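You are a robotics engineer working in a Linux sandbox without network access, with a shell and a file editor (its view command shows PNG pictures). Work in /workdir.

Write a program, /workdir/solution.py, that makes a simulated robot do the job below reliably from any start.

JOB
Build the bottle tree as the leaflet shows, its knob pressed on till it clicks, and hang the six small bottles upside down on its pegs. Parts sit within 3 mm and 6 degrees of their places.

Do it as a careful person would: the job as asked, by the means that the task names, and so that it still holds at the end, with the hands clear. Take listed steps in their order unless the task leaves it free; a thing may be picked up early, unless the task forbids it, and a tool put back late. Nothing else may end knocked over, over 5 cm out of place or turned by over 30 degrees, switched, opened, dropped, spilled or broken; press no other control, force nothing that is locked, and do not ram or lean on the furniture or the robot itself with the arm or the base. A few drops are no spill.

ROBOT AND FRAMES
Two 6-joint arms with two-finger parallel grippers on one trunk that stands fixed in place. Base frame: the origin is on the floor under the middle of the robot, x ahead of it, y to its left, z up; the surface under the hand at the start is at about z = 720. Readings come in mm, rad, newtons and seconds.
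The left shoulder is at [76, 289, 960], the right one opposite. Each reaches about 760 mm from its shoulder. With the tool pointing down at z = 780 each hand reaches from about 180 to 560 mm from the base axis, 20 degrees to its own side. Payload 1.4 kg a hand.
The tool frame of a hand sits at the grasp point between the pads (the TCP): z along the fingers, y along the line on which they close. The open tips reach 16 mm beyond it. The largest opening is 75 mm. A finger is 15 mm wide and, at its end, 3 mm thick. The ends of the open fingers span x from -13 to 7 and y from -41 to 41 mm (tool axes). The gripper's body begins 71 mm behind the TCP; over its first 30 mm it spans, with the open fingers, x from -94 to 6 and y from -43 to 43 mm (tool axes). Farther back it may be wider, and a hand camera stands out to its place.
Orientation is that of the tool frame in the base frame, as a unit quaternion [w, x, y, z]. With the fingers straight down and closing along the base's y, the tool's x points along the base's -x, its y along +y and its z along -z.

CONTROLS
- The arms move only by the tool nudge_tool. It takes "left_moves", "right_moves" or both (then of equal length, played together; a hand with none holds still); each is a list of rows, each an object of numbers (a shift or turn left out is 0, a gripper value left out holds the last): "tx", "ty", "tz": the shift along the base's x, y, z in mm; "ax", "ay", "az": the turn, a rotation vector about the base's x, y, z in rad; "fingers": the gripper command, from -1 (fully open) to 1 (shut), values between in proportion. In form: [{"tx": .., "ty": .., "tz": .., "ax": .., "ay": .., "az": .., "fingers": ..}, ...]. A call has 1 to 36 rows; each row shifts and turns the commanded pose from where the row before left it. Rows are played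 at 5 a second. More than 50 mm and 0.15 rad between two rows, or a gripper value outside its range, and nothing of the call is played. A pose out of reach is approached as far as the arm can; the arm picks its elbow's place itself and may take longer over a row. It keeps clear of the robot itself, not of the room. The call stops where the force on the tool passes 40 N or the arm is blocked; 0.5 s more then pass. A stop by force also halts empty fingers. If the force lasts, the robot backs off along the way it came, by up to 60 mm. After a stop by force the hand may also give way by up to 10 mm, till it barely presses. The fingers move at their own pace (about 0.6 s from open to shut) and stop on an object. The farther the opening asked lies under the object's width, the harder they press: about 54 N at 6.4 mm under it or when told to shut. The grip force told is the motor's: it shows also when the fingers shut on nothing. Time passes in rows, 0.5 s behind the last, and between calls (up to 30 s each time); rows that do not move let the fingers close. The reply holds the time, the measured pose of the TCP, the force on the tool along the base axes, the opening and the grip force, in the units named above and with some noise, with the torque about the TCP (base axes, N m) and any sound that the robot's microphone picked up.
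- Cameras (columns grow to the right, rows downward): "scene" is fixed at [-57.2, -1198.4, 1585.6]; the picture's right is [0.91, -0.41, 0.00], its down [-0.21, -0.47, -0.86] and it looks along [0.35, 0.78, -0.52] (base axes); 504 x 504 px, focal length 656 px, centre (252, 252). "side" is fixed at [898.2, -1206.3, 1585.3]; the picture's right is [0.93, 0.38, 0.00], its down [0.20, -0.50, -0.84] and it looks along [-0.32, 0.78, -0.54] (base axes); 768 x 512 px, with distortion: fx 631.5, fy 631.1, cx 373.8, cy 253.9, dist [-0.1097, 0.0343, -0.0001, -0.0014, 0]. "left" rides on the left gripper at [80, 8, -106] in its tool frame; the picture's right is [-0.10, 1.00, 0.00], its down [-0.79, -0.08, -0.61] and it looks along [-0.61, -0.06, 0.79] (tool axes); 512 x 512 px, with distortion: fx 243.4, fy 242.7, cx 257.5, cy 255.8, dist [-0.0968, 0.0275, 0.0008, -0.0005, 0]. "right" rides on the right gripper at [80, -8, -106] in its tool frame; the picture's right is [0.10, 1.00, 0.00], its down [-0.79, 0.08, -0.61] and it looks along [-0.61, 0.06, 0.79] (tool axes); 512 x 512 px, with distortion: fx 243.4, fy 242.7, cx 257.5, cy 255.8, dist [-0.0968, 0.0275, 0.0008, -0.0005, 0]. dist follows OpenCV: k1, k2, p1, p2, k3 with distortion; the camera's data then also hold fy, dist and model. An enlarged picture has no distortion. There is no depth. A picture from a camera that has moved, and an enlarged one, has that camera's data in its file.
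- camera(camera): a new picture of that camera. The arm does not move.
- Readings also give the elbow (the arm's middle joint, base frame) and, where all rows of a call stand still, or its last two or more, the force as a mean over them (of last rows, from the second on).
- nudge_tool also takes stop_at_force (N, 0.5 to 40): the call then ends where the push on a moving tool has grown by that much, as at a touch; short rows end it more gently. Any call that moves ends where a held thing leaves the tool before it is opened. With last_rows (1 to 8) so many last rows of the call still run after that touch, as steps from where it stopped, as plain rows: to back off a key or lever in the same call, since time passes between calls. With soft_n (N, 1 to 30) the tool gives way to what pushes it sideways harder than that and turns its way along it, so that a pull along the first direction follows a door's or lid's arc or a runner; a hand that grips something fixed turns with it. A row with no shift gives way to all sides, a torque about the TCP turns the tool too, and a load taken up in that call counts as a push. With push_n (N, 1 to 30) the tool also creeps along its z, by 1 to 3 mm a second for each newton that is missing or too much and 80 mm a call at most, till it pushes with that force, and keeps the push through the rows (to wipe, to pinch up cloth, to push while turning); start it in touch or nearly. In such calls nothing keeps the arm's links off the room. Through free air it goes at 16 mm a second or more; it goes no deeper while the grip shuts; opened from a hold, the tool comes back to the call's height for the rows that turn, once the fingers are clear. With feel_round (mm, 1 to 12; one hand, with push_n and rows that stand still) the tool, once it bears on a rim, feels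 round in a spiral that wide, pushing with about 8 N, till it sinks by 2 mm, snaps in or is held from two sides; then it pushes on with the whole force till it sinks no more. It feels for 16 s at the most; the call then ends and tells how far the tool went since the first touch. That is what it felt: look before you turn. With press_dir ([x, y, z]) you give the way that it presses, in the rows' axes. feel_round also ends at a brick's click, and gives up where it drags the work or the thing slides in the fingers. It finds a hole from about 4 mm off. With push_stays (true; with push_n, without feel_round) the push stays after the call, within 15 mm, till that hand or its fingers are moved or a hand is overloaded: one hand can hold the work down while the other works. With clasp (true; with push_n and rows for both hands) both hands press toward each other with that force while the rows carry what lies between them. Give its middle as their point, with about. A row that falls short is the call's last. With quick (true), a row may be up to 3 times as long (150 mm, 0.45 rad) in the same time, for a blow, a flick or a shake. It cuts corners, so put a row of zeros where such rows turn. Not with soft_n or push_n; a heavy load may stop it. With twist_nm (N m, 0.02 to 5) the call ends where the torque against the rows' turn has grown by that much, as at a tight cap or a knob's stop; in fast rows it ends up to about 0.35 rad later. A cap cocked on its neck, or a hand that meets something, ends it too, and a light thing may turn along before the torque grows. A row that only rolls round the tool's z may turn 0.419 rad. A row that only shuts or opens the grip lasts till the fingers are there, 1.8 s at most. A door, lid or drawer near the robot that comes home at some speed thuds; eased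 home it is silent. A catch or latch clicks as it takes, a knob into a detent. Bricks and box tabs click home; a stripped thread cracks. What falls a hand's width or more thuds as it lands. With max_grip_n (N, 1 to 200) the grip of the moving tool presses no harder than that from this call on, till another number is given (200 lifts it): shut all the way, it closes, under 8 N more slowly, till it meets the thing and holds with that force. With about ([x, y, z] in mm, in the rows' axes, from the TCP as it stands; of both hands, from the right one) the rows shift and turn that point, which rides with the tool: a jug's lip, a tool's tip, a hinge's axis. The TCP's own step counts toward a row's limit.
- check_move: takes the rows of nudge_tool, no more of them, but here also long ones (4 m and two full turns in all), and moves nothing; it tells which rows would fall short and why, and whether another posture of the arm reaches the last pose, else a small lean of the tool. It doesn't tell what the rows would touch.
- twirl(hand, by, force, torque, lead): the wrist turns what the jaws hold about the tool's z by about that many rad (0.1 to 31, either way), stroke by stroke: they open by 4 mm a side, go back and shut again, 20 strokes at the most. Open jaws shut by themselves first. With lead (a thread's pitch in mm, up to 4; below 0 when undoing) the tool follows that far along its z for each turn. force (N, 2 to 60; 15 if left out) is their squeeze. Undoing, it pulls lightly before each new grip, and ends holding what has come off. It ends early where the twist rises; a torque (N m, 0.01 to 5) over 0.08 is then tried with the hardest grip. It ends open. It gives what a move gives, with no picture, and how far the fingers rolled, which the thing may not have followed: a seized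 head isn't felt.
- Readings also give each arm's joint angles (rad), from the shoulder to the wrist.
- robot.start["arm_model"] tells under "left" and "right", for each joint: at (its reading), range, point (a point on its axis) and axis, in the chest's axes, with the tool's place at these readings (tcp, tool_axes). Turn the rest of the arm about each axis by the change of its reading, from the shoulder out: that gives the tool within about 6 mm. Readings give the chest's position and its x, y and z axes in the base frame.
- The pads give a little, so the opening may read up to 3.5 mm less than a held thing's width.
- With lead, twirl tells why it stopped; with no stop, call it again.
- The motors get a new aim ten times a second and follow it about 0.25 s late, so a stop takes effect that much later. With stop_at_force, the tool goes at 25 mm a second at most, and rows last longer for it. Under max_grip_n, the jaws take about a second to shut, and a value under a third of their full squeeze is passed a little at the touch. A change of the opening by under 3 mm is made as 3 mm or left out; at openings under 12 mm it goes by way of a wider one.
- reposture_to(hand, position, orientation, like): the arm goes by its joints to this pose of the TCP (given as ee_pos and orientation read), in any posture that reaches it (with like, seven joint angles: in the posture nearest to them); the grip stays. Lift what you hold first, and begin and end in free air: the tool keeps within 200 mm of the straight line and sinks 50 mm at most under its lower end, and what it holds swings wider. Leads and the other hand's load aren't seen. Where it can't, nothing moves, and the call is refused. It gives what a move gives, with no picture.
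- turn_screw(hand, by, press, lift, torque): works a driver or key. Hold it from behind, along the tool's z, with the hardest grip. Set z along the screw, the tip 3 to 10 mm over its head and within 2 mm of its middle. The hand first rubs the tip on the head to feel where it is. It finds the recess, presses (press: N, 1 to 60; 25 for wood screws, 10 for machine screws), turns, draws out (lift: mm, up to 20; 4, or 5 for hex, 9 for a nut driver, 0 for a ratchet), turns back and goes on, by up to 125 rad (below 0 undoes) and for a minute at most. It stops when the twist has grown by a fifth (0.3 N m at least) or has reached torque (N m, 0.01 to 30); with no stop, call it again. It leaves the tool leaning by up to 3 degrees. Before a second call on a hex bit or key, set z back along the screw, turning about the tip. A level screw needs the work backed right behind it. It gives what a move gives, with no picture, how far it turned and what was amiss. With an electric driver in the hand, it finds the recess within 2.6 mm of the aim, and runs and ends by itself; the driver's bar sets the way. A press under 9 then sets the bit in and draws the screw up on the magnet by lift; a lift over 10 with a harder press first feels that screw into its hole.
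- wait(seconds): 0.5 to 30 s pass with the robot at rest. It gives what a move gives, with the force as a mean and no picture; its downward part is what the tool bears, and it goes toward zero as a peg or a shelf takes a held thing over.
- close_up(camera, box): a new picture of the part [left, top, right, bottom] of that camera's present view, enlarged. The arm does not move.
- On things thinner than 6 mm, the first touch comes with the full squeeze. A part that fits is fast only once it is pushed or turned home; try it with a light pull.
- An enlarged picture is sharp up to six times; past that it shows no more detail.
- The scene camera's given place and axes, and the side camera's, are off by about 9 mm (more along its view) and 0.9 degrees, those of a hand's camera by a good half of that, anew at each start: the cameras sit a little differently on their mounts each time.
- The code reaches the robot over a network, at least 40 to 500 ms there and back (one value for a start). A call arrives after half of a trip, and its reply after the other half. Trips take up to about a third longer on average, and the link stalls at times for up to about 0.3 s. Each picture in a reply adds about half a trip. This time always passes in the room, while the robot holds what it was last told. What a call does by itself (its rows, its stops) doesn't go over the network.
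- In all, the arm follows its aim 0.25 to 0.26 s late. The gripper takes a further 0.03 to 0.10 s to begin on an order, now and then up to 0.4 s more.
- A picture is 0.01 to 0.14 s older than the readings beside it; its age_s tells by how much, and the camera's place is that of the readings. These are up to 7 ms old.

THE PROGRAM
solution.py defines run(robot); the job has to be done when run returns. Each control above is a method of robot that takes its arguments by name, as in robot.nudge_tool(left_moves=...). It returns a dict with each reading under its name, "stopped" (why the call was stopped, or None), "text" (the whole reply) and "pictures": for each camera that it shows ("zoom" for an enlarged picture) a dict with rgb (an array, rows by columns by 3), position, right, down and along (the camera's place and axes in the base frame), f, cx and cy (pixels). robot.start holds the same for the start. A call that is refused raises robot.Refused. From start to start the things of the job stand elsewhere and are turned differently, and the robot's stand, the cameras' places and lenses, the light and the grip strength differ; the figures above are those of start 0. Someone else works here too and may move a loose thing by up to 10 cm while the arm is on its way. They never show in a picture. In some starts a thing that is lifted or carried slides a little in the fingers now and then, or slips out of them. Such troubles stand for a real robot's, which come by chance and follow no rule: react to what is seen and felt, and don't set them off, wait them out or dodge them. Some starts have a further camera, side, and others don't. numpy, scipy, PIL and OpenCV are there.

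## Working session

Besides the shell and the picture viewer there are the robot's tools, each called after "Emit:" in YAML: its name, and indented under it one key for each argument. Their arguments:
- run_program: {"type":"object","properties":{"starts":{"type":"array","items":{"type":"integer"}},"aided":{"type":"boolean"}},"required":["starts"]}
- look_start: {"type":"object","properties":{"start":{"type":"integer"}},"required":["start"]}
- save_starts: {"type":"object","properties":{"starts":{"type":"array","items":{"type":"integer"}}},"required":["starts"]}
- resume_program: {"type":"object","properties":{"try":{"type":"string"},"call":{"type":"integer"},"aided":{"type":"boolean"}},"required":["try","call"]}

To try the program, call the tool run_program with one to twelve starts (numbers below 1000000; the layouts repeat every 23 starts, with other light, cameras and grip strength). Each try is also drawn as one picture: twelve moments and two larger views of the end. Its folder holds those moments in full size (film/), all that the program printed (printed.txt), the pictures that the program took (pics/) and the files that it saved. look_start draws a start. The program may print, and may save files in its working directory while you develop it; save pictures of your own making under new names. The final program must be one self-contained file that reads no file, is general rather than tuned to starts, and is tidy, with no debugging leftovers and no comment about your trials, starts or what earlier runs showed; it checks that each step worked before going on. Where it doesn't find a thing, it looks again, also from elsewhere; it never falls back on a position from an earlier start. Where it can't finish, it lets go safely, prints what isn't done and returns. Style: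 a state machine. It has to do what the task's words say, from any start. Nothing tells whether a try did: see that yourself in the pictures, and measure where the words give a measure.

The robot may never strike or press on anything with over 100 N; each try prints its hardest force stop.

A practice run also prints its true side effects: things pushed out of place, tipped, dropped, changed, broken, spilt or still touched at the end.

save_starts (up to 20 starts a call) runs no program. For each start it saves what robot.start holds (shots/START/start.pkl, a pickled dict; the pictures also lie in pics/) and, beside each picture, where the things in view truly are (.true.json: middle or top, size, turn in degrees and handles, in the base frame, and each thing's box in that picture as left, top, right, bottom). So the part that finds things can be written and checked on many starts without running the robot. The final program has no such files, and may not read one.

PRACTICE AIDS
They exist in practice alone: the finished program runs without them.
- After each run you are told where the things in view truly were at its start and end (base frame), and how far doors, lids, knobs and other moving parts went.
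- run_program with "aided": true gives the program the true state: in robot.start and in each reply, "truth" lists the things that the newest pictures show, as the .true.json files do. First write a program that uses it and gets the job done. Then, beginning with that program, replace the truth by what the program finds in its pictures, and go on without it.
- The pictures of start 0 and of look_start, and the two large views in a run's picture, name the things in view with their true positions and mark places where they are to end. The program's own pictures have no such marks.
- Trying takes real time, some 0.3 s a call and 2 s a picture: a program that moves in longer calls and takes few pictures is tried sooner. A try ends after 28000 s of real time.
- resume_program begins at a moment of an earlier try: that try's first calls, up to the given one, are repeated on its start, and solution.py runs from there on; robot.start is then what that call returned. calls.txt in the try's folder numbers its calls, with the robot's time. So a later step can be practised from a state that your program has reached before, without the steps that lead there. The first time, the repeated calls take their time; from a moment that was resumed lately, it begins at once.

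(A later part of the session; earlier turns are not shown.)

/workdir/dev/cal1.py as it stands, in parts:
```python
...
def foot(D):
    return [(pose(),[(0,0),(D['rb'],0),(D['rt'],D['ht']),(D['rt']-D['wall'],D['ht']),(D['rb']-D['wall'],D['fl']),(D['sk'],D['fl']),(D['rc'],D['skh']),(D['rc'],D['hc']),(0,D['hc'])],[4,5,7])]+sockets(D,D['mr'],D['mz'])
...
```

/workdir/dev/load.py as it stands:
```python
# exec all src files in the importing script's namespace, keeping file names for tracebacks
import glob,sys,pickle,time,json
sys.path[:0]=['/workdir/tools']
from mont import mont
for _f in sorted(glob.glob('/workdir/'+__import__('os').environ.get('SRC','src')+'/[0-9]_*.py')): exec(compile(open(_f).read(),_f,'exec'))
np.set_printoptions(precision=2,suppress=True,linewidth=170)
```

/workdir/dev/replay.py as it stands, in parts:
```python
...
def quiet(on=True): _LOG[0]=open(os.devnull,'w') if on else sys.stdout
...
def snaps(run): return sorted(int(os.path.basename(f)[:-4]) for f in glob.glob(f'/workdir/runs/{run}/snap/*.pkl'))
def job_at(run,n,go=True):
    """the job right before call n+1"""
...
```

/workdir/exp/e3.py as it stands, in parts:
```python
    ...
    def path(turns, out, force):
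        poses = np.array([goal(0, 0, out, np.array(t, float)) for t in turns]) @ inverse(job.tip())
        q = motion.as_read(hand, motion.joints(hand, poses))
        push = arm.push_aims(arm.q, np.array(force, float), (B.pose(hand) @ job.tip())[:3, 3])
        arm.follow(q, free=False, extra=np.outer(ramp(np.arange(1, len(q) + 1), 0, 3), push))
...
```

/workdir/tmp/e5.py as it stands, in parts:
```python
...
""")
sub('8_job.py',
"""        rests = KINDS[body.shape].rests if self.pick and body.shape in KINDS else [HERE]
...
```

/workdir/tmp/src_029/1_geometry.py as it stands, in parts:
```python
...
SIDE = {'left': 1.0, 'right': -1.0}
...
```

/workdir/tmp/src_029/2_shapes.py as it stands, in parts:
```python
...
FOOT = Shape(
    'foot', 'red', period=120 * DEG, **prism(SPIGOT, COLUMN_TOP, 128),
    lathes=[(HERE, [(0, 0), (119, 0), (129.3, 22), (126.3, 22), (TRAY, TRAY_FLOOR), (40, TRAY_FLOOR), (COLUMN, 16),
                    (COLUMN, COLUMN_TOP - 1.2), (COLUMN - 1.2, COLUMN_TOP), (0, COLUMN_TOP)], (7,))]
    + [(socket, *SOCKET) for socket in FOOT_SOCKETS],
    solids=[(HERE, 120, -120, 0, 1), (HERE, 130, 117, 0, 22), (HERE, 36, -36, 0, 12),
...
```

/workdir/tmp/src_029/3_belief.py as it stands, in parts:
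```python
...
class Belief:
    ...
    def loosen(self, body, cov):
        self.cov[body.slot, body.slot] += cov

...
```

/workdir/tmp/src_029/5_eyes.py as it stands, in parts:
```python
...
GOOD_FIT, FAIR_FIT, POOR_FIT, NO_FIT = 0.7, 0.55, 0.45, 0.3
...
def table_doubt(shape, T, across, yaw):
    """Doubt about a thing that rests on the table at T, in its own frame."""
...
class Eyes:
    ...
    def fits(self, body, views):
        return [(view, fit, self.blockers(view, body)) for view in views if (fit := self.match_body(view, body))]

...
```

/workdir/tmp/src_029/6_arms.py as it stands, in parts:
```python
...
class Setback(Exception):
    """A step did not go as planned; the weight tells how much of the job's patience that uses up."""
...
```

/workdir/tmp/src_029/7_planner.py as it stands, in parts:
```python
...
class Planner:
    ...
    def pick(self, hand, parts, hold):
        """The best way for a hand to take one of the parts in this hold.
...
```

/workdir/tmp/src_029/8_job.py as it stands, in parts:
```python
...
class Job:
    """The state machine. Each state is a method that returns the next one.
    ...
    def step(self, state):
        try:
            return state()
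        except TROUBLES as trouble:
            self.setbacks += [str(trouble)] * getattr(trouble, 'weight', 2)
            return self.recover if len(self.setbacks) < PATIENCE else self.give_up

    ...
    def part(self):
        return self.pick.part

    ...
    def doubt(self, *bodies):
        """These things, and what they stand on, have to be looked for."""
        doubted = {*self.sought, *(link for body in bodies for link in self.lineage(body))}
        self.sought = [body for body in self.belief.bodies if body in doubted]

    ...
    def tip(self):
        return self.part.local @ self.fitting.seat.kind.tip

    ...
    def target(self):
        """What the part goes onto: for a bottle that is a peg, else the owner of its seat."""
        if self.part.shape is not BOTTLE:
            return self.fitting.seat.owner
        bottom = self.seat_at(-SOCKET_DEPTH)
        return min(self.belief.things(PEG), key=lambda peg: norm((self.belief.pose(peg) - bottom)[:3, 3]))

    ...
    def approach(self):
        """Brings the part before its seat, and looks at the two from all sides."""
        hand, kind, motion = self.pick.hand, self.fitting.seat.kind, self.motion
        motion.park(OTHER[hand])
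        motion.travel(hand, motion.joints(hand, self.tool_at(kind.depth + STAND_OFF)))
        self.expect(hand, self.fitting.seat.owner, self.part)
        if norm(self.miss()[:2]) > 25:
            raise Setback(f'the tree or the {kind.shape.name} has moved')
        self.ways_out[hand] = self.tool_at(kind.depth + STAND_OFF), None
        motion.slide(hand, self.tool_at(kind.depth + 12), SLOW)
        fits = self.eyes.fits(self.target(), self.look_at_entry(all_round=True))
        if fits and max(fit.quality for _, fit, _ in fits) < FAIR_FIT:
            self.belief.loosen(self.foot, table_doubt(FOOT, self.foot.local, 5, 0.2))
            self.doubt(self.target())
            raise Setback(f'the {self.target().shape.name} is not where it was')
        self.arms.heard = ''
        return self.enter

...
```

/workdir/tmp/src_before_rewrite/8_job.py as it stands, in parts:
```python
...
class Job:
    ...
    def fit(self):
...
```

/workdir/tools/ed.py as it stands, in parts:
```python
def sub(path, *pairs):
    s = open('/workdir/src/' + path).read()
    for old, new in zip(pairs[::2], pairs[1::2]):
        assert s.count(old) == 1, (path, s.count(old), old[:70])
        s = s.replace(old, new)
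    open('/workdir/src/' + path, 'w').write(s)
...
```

```bash
cd /workdir && grep -n "class Outline" -A150 src/4_vision.py | cut -d- -f2-; grep -h SETBACK runs/02[3-8]_*/log.txt | sed 's/.*SETBACK//' | sort | uniq -c | sort -rn
```

```text
95:class Outline:
    """The visible lines of a shape that stands at T in the camera's frame, as points in the picture."""

    def __init__(self, view, shape, T, blockers):
        self.view, self.shape = view, shape
        eye, focal = inverse(T)[:3, 3], view.focal[0]
        spacing = np.clip(focal * shape.radius / norm(shape.middle - eye) / 18, 1.2, 3.5)
        points, tangents, normals, rim = shape.outline(eye, spacing / focal)
        keep = view.shows(carry(T, points))
        keep[keep] = ~shape.hides(eye, (points + 0.3 * normals)[keep])
        points, tangents, normals, rim = points[keep], tangents[keep], normals[keep], rim[keep]
        seen = carry(T, points)
        out = unit(np.cross(tangents, points - eye))
        out = (out * np.where((out * normals).sum(1) < 0, -1, 1)[:, None]) @ T[:3, :3].T
        margin = out * (3 * seen[:, 2:] / focal + 0.5)
        keep = ~hidden(np.vstack([seen + margin, seen - margin]), blockers).reshape(2, -1).any(0)
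        self.plain = (rim & ~hidden(3 * (seen + 0.6 * margin), coloured(blockers, shape.colour) + [(shape, T)]))[keep]
        points, tangents, seen, out = points[keep], tangents[keep], seen[keep], out[keep]
        self.points, self.count = points, len(points)
        self.pixels = view.pixels(seen)
        self.scale = focal / norm(seen)
        rates = np.stack([view.pixels(seen + 0.01 * axis) - self.pixels for axis in np.eye(3)], -1) / 0.01
        self.along = unit((rates @ (tangents @ T[:3, :3].T)[..., None])[..., 0])
        self.out = self.along[:, ::-1] * (1, -1)
        self.out *= np.sign(np.einsum('ij,ijk,ik->i', self.out, rates, out))[:, None]
        rates = rates @ T[:3, :3]
        self.rates = np.concatenate([rates, np.cross(points[:, None], rates)], -1)
        self.outward_rates = np.einsum('ij,ijk->ik', self.out, self.rates)

    def doubt(self, cov):
        """How far off the lines may be, in pixels."""
        return np.sqrt(((self.outward_rates @ cov) * self.outward_rates).sum(1).mean())

    def scores(self, steps, blur):
        """How well the lines would lie on edges after each of the steps."""
        some = slice(None, None, max(self.count // 110, 1))
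        (x, y), plain = self.out[some].T, self.plain[some]
        wanted = np.stack([x * x - y * y, 2 * x * y, -x * plain, -y * plain], 1)
        pixels = self.pixels[some] + (self.rates[some] @ steps.T).transpose(2, 0, 1)
        found = sample(self.view.directions(self.shape.colour, blur), pixels)
        return found.reshape(len(steps), -1) @ wanted.ravel() / len(wanted)

    def edges(self, reach):
        """For each point: how far outward the best edge lies, its contrast, and the colour inside."""
        offsets = np.arange(-reach - 1, reach + 1.1, 0.5)
        lines = self.pixels[:, None] + offsets[:, None] * self.out[:, None]
        layers = self.view.layers(self.shape.colour)
        before, at, after = [sample(layers, lines + side * self.along[:, None]) for side in (-1.5, 0, 1.5)]
        profile = (before + at + after) / 3
        slope = profile[:, 2:] - profile[:, :-2]
        steep = norm(slope[..., :3])
        crossing = norm((after - before)[:, 2:-2, :3]) / 3
        contrast = (steep[:, 1:-1] - crossing).clip(0) / (0.4 + norm(profile[:, 2:-2, :3]))
        peak = (steep[:, 1:-1] > steep[:, :-2]) & (steep[:, 1:-1] >= steep[:, 2:])
        favour = 1 + np.clip(-6 * slope[:, 1:-1, 3], -0.7, 1.0) * self.plain[:, None]
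        merit = peak * np.sqrt(contrast) * favour * np.exp(-(offsets[2:-2] / reach) ** 2)
        rows, best = np.arange(self.count), merit.argmax(1)
        a, b, c = [steep[rows, best + k] for k in range(3)]
        offset = offsets[best + 2] + 0.25 * (a - c) / np.minimum(a - 2 * b + c, -1e-9) * peak[rows, best]
        return offset, contrast[rows, best] * peak[rows, best], profile[:, 1, 3]


@dataclass
class Match:
    """A shape fitted to one picture: its pose, the cost around it, and how well it fits."""
    T: np.ndarray
    information: np.ndarray
    pull: np.ndarray
    quality: float
    colour: float
    weight: float
    surprise: float


FEWEST_POINTS = 14
DRAWS = np.random.default_rng(0).standard_normal((1500, 6))


def blur_for(pixels):
    return 2 ** int(np.clip(np.log2(pixels) + 0.5, 0, 3))


def search_widely(shape, cov, sights):
    """A step that puts a shape's outline near its edges, by rounds of ever closer trials.

    sights: for each view the pose in which the shape is expected there, and what may hide it.
    """
    values, vectors = np.linalg.eigh(cov)
    root = vectors * np.sqrt(values.clip(0))
    draws = np.zeros((1, 6))
    for width in 1.3 * 0.45 ** np.arange(7):
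        best = draws[0]
        outlines = [Outline(view, shape, T @ pose_of_step(root @ best), blockers) for view, T, blockers in sights]
        doubts = {outline: width * outline.doubt(cov) for outline in outlines if outline.count >= FEWEST_POINTS}
        if max(doubts.values(), default=0) < 1.3:
            break
        draws, scores = np.vstack([draws, np.resize(draws, DRAWS.shape) + width * DRAWS]), []
        for outline, doubt in doubts.items():
            blur = blur_for(min(0.3 * doubt, 0.12 * shape.radius * outline.scale.mean()))
            scores.append(outline.scores((draws - best) @ root.T, blur))
        scores = np.average(scores, 0, [min(outline.count, 60) for outline in doubts])
        draws = draws[np.argsort(0.004 * (draws ** 2).sum(1) - scores)[:12]]
    return root @ draws[0]


def match(view, shape, T, cov, blockers):
    """Fits a shape expected at T, give or take cov; None if too little of it is in view."""
    step = np.r_[search_widely(shape, cov, [(view, T, blockers)]), 0]
    prior = block_diag(cov, 0.3 ** 2)
    for reach in (5, 3, 2.5):
        start, fitted = step, T @ pose_of_step(step[:6])
        outline = Outline(view, shape, fitted, blockers)
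        if outline.count < FEWEST_POINTS:
            return None
        offset, contrast, colour = outline.edges(reach)
        rates = np.c_[outline.outward_rates, outline.plain]
        offset = offset - rates[:, 6] * start[6]
        noise = np.hypot(0.45, 0.12 * outline.scale)
        trust = ramp(contrast, 0.012, 0.07) / noise ** 2 * min(1, 60 / outline.count)
        for _ in range(4):
            miss = offset - rates @ (step - start)
            weights = trust / (1 + (miss / (0.8 * reach * noise)) ** 2) ** 2
            information, pull = (rates.T * weights) @ rates, rates.T @ (weights * offset)
            force = np.linalg.solve(np.eye(7) + information @ prior, pull + information @ start)
            step = prior @ force
    good = ramp(contrast, 0.012, 0.03) * ramp(np.abs(offset - rates @ (step - start)) / noise, 3.0, 1.5)
    share = np.where(outline.plain, 1.0, 0.25)
    to_middle = adjoint(pose(fitted[:3, :3].T, shape.middle))
    depth = norm(carry(fitted, shape.middle))
    across = np.hypot(0.12, 0.2 * depth / view.focal[0])
    model = block_diag(to_middle @ spread(across, across, 0.003 * depth, [0.003] * 3) @ to_middle.T, prior[6, 6])
    soften = np.linalg.inv(np.eye(7) + information @ model)
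    return Match(fitted, (soften @ information)[:6, :6], (soften @ (pull + information[:, 6] * start[6]))[:6],
                 good @ share / share.sum(), colour @ outline.plain / max(outline.plain.sum(), 1),
                 share.sum(), float(force[:6] @ step[:6]))


GRID = 4.0
GRID_X, GRID_Y = np.arange(170, 900, GRID), np.arange(-760, 760, GRID)


def scan(evidence, shape, rest):
    """Scores and likely poses on the table of a shape that rests so, best first.

    evidence: for each view its pose and a mask of the pixels that nothing known accounts for.
    """
    coloured_views = [(view, T, np.dstack([view.layers(shape.colour)[..., 3] * free, free]))
                      for view, T, free in evidence]
    solids = carry_solids(rest, shape.solids)
    reach = int((shape.radius + norm(carry(rest, shape.middle)[:2]) + 20) / GRID)
    around = np.mgrid[-reach:reach + 1, -reach:reach + 1].transpose(1, 2, 0) * GRID
     12  drop
      7  there is no way to turn the tree
      7  the upper tier is not where it was
      5  neither hand can take the bottle
      4  the bottle is not to be seen
      4  a part is no longer on the tree
      2  there is no free way for the right arm
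      2  the right hand cannot reach there
      2  the peg is not where it was
      2  the left arm did not get where it was sent
      2  the knob is not where it was
      2  a move was cut short (stopped in row 7 (right hand): the held thing left the tool; the commanded pose is now the measured one)
      1  the upper tier does not go onto its seat
      1  the peg does not go home
      1  the foot is not where it was
      1  the bottle is not where it was
      1  a move was cut short (stopped in row 7 (left hand): the held thing left the tool; the commanded pose is now the measured one)
      1  a move was cut short (stopped in row 6 (right hand): the held thing left the tool; the commanded pose is now the measured one)
      1  a move was cut short (stopped in row 6 (left hand): the held thing left the tool; the commanded pose is now the measured one)
```

```bash
cd /workdir && sed -n 78,100p src/7_planner.py; cat dev/par.sh; cat > dev/v2.py <<'E'
from replay import *
quiet()
old=Job.look_at_entry
for run in sys.argv[1:]:
    for k in snaps(run):
        J,r=job_at(run,k,go=False)
        if J.debug_state!='approach': continue
        def f(s,all_round=False):
            v=old(s,all_round)
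            lean=np.degrees(np.arctan2(*(s.tip()[[0,2],2]*-1)))
            print(run[-3:],k,s.part.shape.name,s.pick.hand,'lean %d'%lean,[(x.camera,round(f.quality,2),round(f.weight)) for x in v for _,f,_ in s.eyes.fits(s.target(),[x])],flush=True)
            raise Done
        Job.look_at_entry=f
        r.until=10**6
        try: J.step(J.approach)
        except Done: pass
E
cd dev; export OMP_NUM_THREADS=1 OPENBLAS_NUM_THREADS=1; (python v2.py 028_start246 028_start247 028_start249 028_start250 > ../tmp/a.txt 2>&1 & python v2.py 028_start251 028_start252 028_start253 028_start257 > ../tmp/b.txt 2>&1; wait); cat ../tmp/a.txt ../tmp/b.txt | sed 's/np.float64//g' | grep bottle
```

```text
BY_THE_HEAD = [Hold(grasp_at(28, lean, 3), 40, 64, cost) for lean, cost in FROM_ABOVE]
BY_THE_END = [Hold(grasp_at(90, lean), 15, 39, cost) for lean, cost in ((-150, 0), (-135, 0), (-120, 0.8))]
KINDS = {kind.shape: kind for kind in (
    Kind(TIER, mass=0.14, standing=BY_THE_TOP, fitting=BY_THE_TOP,
         fallen=[Hold(grasp_at(16, lean, 6, roll), 48, 68)
                 for lean in (*FROM_THE_SIDE, 35, -35) for roll in range(0, 120, 20)],
         tip=HERE, depth=20, stays=6.5, slump=HERE,
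         forces=(5, 10, 17, 28), twist=1.5 * DEG, play=(0.25, 2, 0.006, 0.025)),
    Kind(KNOB, mass=0.02, standing=BY_THE_HEAD, fitting=BY_THE_HEAD,
         fallen=[Hold(grasp_at(1, lean, 7), 30, 56) for lean in (0, 25, -25, 50, -50, 75, -75)],
         tip=HERE, depth=12, stays=6.5, slump=HERE,
         forces=(12, 22, 30, 37), twist=0, play=(0.15, 1, 0.004, 0.001)),
    Kind(PEG, mass=0.02, standing=BY_THE_END, fitting=BY_THE_END,
         fallen=[Hold(grasp_at(height, lean, 8), 15, 31, tight=True) for height in (35, 15) for lean in FROM_THE_SIDE],
         tip=HERE, depth=SOCKET_DEPTH, stays=6.5, slump=HERE,
         forces=(5, 8, 11, 14, 18, 23, 28), twist=14 * DEG, play=(0.15, 6, 0.008, 0.001)),
    Kind(BOTTLE, mass=0.17,
         standing=[Hold(grasp_at(*grasp), 26, 52, cost) for *grasp, cost in (
             (132, -135, 0, 0), (132, -150, 0, 0.3), (132, -120, 0, 0.3), (132, -105, 6, 1), (132, -95, 8, 2),
             (143, -93, 11, 5))],
         fallen=[Hold(grasp_at(128, lean), 26, 52, 1) for lean in (90, 115)],
         fitting=[Hold(grasp_at(32, lean), 53, OPEN, cost) for lean, cost in ((30, 0), (45, 0), (60, 0.8))],
         tip=shift(z=BOTTLE_LENGTH) @ FLIP, depth=PEG_LENGTH - SOCKET_DEPTH, stays=62,
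#!/bin/bash
# par.sh script "args1" "args2"
export OMP_NUM_THREADS=1 OPENBLAS_NUM_THREADS=1
cd /workdir/dev
python $1 $2 > ../tmp/o1.txt 2>&1 &
python $1 $3 > ../tmp/o2.txt 2>&1
wait; cat ../tmp/o1.txt ../tmp/o2.txt
```

```bash
cd /workdir && head -20 tmp/a.txt; ls runs/028_start250/snap | tr '\n' ' '; grep -n "snap" src/debug.py
```

```text
000.pkl 010.pkl 014.pkl 015.pkl 023.pkl 030.pkl 065.pkl 067.pkl 070.pkl 073.pkl 076.pkl 077.pkl 084.pkl 091.pkl 097.pkl 098.pkl 103.pkl 106.pkl 111.pkl 112.pkl 118.pkl 125.pkl 129.pkl 132.pkl 135.pkl 138.pkl 141.pkl 142.pkl 149.pkl 156.pkl 160.pkl 163.pkl 166.pkl 169.pkl 172.pkl 173.pkl 181.pkl 192.pkl 224.pkl 230.pkl 233.pkl 236.pkl 237.pkl 244.pkl 251.pkl 260.pkl 261.pkl 273.pkl 276.pkl 279.pkl 280.pkl 288.pkl 295.pkl 299.pkl 311.pkl 314.pkl 317.pkl 318.pkl 330.pkl 331.pkl 338.pkl 345.pkl 352.pkl 367.pkl 370.pkl 377.pkl 378.pkl 385.pkl 394.pkl 402.pkl 411.pkl 416.pkl 419.pkl 422.pkl 423.pkl 424.pkl 437.pkl 438.pkl 444.pkl 454.pkl 462.pkl 468.pkl 473.pkl 476.pkl 479.pkl 480.pkl 481.pkl 494.pkl 495.pkl 501.pkl 510.pkl 518.pkl 519.pkl 523.pkl 530.pkl 535.pkl 540.pkl 543.pkl 546.pkl 547.pkl 548.pkl 555.pkl 570.pkl 578.pkl 585.pkl 587.pkl 609.pkl 612.pkl 613.pkl 614.pkl 628.pkl 629.pkl 636.pkl 646.pkl 658.pkl 663.pkl 668.pkl 671.pkl 674.pkl 679.pkl 680.pkl 692.pkl 693.pkl 700.pkl 709.pkl 721.pkl 725.pkl 730.pkl 733.pkl 736.pkl 737.pkl 738.pkl 743.pkl 744.pkl 748.pkl 749.pkl 210:        job = load_job(f'/workdir/runs/{RESUME[0]}/snap/{RESUME[1]:03d}.pkl', tap)
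215:    os.makedirs('snap', exist_ok=True)
220:            if not os.path.exists(f'snap/{tap.n:03d}.pkl'):
221:                save_job(job, f'snap/{tap.n:03d}.pkl')
```

```bash
cd /workdir && cat > dev/v2.py <<'E'
from replay import *
quiet()
old=Job.look_at_entry
for run in sys.argv[1:]:
    for k in snaps(run):
        J,r=job_at(run,k,go=False)
        if J.debug_state not in('approach','choose') or not J.pick or J.part.parent not in SIDE or J.part.shape.name!='bottle' or J.pick.hold.width<40: continue
        def f(s,all_round=False):
            v=old(s,all_round)
            lean=np.degrees(np.arctan2(*(s.tip()[[0,2],2]*-1)))
            print(run[-3:],k,s.part.shape.name,s.pick.hand,'lean %d'%lean,[(x.camera,round(float(f.quality),2),round(f.weight)) for x in v for _,f,_ in s.eyes.fits(s.target(),[x])],flush=True)
            raise Done
        Job.look_at_entry=f
        r.until=10**6
        try:
            st=getattr(J,J.debug_state)
            while st.__name__ in('approach','choose'): st=J.step(st)
        except Done: pass
E
dev/par.sh v2.py "028_start246 028_start247 028_start249 028_start250" "028_start251 028_start252 028_start253 028_start257"
```

```text
246 358 bottle left lean 30 [('right', 0.98, 96), ('side', 1.0, 50), ('left', 1.0, 112)]
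246 405 bottle right lean 30 [('left', 0.9, 96), ('scene', 1.0, 50), ('right', 0.99, 113)]
246 458 bottle left lean 42 [('side', 0.94, 18), ('left', 1.0, 43)]
246 499 bottle left lean 30 [('right', 0.93, 95), ('scene', 0.95, 37), ('side', 1.0, 96), ('left', 0.95, 111)]
246 553 bottle left lean 45 [('right', 0.9, 56), ('scene', 0.93, 97), ('side', 0.92, 71), ('left', 0.93, 23)]
246 625 bottle left lean 44 [('right', 1.0, 59), ('side', 0.97, 89), ('left', 0.99, 41)]
247 323 bottle left lean 29 [('right', 0.91, 19), ('scene', 0.95, 75), ('side', 1.0, 150), ('left', 0.99, 118)]
247 365 bottle right lean 59 [('left', 0.76, 26), ('scene', 0.88, 97)]
247 438 bottle left lean 43 [('right', 1.0, 76), ('scene', 0.84, 98), ('side', 1.0, 58), ('left', 0.98, 59)]
247 499 bottle left lean 45 [('right', 1.0, 91), ('scene', 0.79, 82), ('side', 1.0, 152), ('left', 0.92, 42)]
247 558 bottle left lean 59 [('right', 1.0, 74), ('scene', 1.0, 76), ('side', 0.95, 181)]
247 621 bottle left lean 45 [('right', 1.0, 54), ('scene', 1.0, 48), ('side', 1.0, 173), ('left', 1.0, 27)]
249 367 bottle left lean 28 [('right', 0.92, 96), ('scene', 0.94, 17), ('side', 1.0, 86), ('left', 1.0, 121)]
249 419 bottle left lean 58 [('right', 1.0, 56), ('scene', 0.92, 80), ('side', 0.99, 85)]
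249 487 bottle left lean 58 [('scene', 0.81, 40), ('side', 1.0, 80)]
249 535 bottle left lean 31 [('right', 0.92, 97), ('scene', 0.99, 70), ('side', 0.98, 93), ('left', 0.99, 99)]
249 577 bottle left lean 59 [('right', 0.91, 74), ('scene', 0.94, 110), ('side', 1.0, 83)]
249 642 bottle left lean 58 [('right', 0.9, 26), ('scene', 0.78, 81), ('side', 0.85, 95)]
250 394 bottle left lean 30 [('right', 0.86, 96), ('scene', 0.97, 34), ('left', 0.99, 95)]
250 454 bottle left lean 44 [('right', 0.98, 66), ('scene', 0.98, 90), ('side', 0.86, 47)]
250 510 bottle left lean 44 [('right', 0.0, 16), ('scene', 0.2, 29)]
250 523 bottle left lean 44 [('scene', 0.4, 31), ('side', 1.0, 16), ('left', 1.0, 29)]
250 570 bottle left lean 30 [('right', 0.92, 97), ('scene', 1.0, 86), ('side', 0.91, 35), ('left', 1.0, 63)]
250 646 bottle left lean 45 [('right', 0.9, 69), ('scene', 0.99, 90), ('side', 0.82, 44)]
250 709 bottle left lean 46 [('scene', 0.96, 73), ('side', 0.67, 54)]
251 355 bottle left lean 28 [('right', 0.93, 95), ('scene', 0.12, 18), ('side', 1.0, 34), ('left', 0.99, 110)]
251 400 bottle right lean 28 [('left', 0.9, 96), ('side', 0.93, 55), ('right', 1.0, 125)]
251 457 bottle left lean 45 [('right', 0.95, 21), ('scene', 1.0, 19)]
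251 501 bottle left lean 28 [('right', 0.84, 97), ('scene', 1.0, 76), ('side', 0.98, 62), ('left', 0.99, 74)]
251 566 bottle left lean 45 [('right', 0.96, 55), ('side', 0.86, 96)]
251 633 bottle left lean 46 [('right', 0.48, 27), ('scene', 0.55, 82)]
252 356 bottle left lean 28 [('right', 0.82, 92), ('side', 1.0, 23), ('left', 0.99, 115)]
252 403 bottle left lean 44 [('right', 0.87, 60), ('scene', 0.99, 80), ('left', 0.97, 31)]
252 459 bottle right lean 59 [('side', 0.96, 61)]
252 506 bottle left lean 29 [('right', 0.87, 95), ('side', 0.98, 96), ('left', 0.84, 108)]
252 553 bottle left lean 59 [('right', 1.0, 66), ('scene', 0.98, 98)]
252 620 bottle left lean 44 [('right', 0.99, 72), ('scene', 1.0, 79), ('side', 0.97, 84), ('left', 1.0, 22)]
253 351 bottle left lean 30 [('right', 0.82, 95), ('scene', 0.8, 59), ('side', 0.94, 90), ('left', 0.98, 107)]
253 405 bottle left lean 46 [('scene', 1.0, 42), ('side', 1.0, 58)]
253 472 bottle left lean 61 [('scene', 1.0, 91), ('side', 0.96, 74)]
253 560 bottle left lean 30 [('right', 0.89, 94), ('side', 0.91, 85), ('left', 0.81, 102)]
253 620 bottle left lean 45 [('right', 0.99, 85), ('scene', 1.0, 79), ('side', 0.85, 96), ('left', 0.92, 23)]
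253 681 bottle left lean 45 [('right', 0.98, 62), ('scene', 0.9, 82), ('side', 1.0, 47), ('left', 0.96, 26)]
257 353 bottle left lean 29 [('right', 0.85, 96), ('side', 1.0, 16), ('left', 1.0, 118)]
257 396 bottle left lean 59 [('right', 1.0, 66), ('scene', 1.0, 42), ('side', 0.93, 79)]
257 456 bottle left lean 45 [('scene', 1.0, 47), ('side', 0.76, 55)]
257 508 bottle left lean 30 [('right', 0.92, 96), ('scene', 1.0, 76), ('side', 0.96, 72), ('left', 0.78, 104)]
257 552 bottle left lean 58 [('right', 0.95, 65), ('scene', 0.99, 93), ('side', 0.87, 77)]
257 615 bottle left lean 56 [('right', 0.43, 53), ('scene', 0.98, 93), ('side', 1.0, 78)]
```

```bash
cd /workdir && export OMP_NUM_THREADS=1 OPENBLAS_NUM_THREADS=1 && python - <<'E'
import sys; sys.path.insert(0,'tools')
from ed import *
sub('8_job.py', '''        """Brings the part before its seat, and looks at the two from all sides."""''',
'''        """Brings the part before its seat, and looks at the two from all sides.

        A seat that does not show well is sought anew; if the survey finds it, it is only hidden from here.
        """''',
'''        if fits and max(fit.quality for _, fit, _ in fits) < FAIR_FIT:
            self.belief.loosen(self.foot, table_doubt(FOOT, self.foot.local, 5, 0.2))
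            self.doubt(self.target())
            raise Setback(f'the {self.target().shape.name} is not where it was')
''','''        trouble = f'the {self.target().shape.name} does not show where it should'
        if fits and max(fit.quality for _, fit, _ in fits) < FAIR_FIT and trouble not in self.setbacks:
            self.belief.loosen(self.foot, table_doubt(FOOT, self.foot.local, 5, 0.2))
            self.doubt(self.target())
            raise Setback(trouble)
''')
E
grep -n "Setback(" src/[1-7]*.py; cat exp/r.py; sed -n 190,291p src/debug.py
```

```text
src/6_arms.py:3:class Setback(Exception):
src/6_arms.py:112:            raise Setback(f'the {self.hand} arm did not get where it was sent')
src/6_arms.py:160:            raise Setback(f'the robot refused a move: {refusal}') from refusal
src/6_arms.py:168:            raise Setback(f'a move was cut short ({stop})')
src/6_arms.py:196:            raise Setback(f'the {hand} hand cannot reach there')
src/7_planner.py:508:        raise Setback(f'there is no free way for the {hand} arm')
def STOP_AT(job, names):
    return len(SETBACKS) >= 12
@patch(Eyes, 'settle')
def _settle(old, self, body, views, *a):
    before = body.local
    old(self, body, views, *a)
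    if body.local is not before:
        log('  settled', label(self.belief, body), step_of_pose(inverse(before) @ body.local) * [1, 1, 1, 57, 57, 57])
@patch(Eyes, 'confirm')
def _confirm(old, self, body, views, *a):
    ok = old(self, body, views, *a)
    log('  confirm', label(self.belief, body), ok)
    return ok


@patch(Setback, '__init__')
def _setback(old, self, text, **k):
    old(self, text, **k)
    log('  !! SETBACK', text)
    SETBACKS.append(text)


SETBACKS = []


def run(robot):
    tap, t0 = Tap(robot, RESUME[1] if RESUME else 0), time.process_time()
    if RESUME:
        job = load_job(f'/workdir/runs/{RESUME[0]}/snap/{RESUME[1]:03d}.pkl', tap)
        state = getattr(job, job.debug_state)
    else:
        job = Job(tap)
        state = job.begin
    os.makedirs('snap', exist_ok=True)
    names, _JOB[0] = [], job
    try:
        while state:
            job.debug_state = state.__name__
            if not os.path.exists(f'snap/{tap.n:03d}.pkl'):
                save_job(job, f'snap/{tap.n:03d}.pkl')
            what = ''
            if getattr(job, 'pick', None) and state.__name__ in ('fetch', 'approach'):
                what = f'{job.pick.hand} {label(job.belief, job.pick.part)}'
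            log(f'== {state.__name__} @{tap.n} t{tap.last["t"]:.0f} cpu{time.process_time() - t0:.0f}', what)
            names.append(state.__name__)
            if STOP_AT and STOP_AT(job, names):
                break
            state = job.step(state) if hasattr(job, 'step') else state()
    except Exception:
        log(traceback.format_exc())
        print('ERROR', traceback.format_exc()[-400:])
    finally:
        pickle.dump(tap.replies, open('replies.pkl', 'wb'))
        print(f'calls {tap.n} t {tap.last["t"]:.0f} cpu {time.process_time() - t0:.0f}', {n: names.count(n) for n in ('survey', 'turn', 'fetch', 'enter', 'regrip', 'put_down', 'check')},
              [text[:44] for text in SETBACKS[:22] if not text.endswith(": drop")])
        pickle.dump(_OPS, open('ops.pkl', 'wb'))


_OPS, _DEPTH, _LAST, _JOB = [], [0], {}, [None]


def _hook(name):
    old = getattr(Belief, name)

    def f(B, *a):
        J = _JOB[0]
        if not J:
            return old(B, *a)
        if not _DEPTH[0]:
            refs = [B.bodies.index(x) if isinstance(x, Body) else x for x in a]
            if not _OPS:
                _OPS.append(({h: (x.q, x.sense, x.opening, x.load) for h, x in B.postures.items()},
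                             [(b.shape and b.shape.name, b.local, B.cov[b.slot, b.slot].copy(), b.parent) for b in B.bodies], list(J.eyes.cameras)))
            for i, local in _LAST.items():
                if B.bodies[i].local is not local:
                    _OPS.append(('set', i, inverse(local) @ B.bodies[i].local))
            if name == 'visit':
                if any(not (np.array_equal(x.q, B.postures[h].q) and np.array_equal(x.sense, B.postures[h].sense) and x.load == B.postures[h].load) for h, x in a[0].items()):
                    _OPS.append(('visit', {h: (x.q, x.sense, x.opening, x.load) for h, x in a[0].items()}))
            elif name == 'put':
                _OPS.append((name, *refs, B.pose(J.holder)))
            elif name == 'fuse':
                _OPS.append((name, *refs, *[np.zeros(6)] * (len(a) == 4), J.arms.robot.n, J.debug_state))
            else:
                _OPS.append((name, *refs))
        _DEPTH[0] += 1
        try:
            return old(B, *a)
        finally:
            _DEPTH[0] -= 1
            if not _DEPTH[0]:
                _LAST.update({i: b.local for i, b in enumerate(B.bodies)})
    setattr(Belief, name, f)


for _n in 'visit fuse loosen rattle attach put slacken'.split():
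    if hasattr(Belief, _n):
        _hook(_n)


@patch(Job, 'step')
def _step(old, self, state):
    def watched():
        try:
            return state()
        except (ValueError, IndexError):
            log(traceback.format_exc())
            print('CAUGHT', traceback.format_exc()[-300:])
            raise
    return old(self, watched)
```

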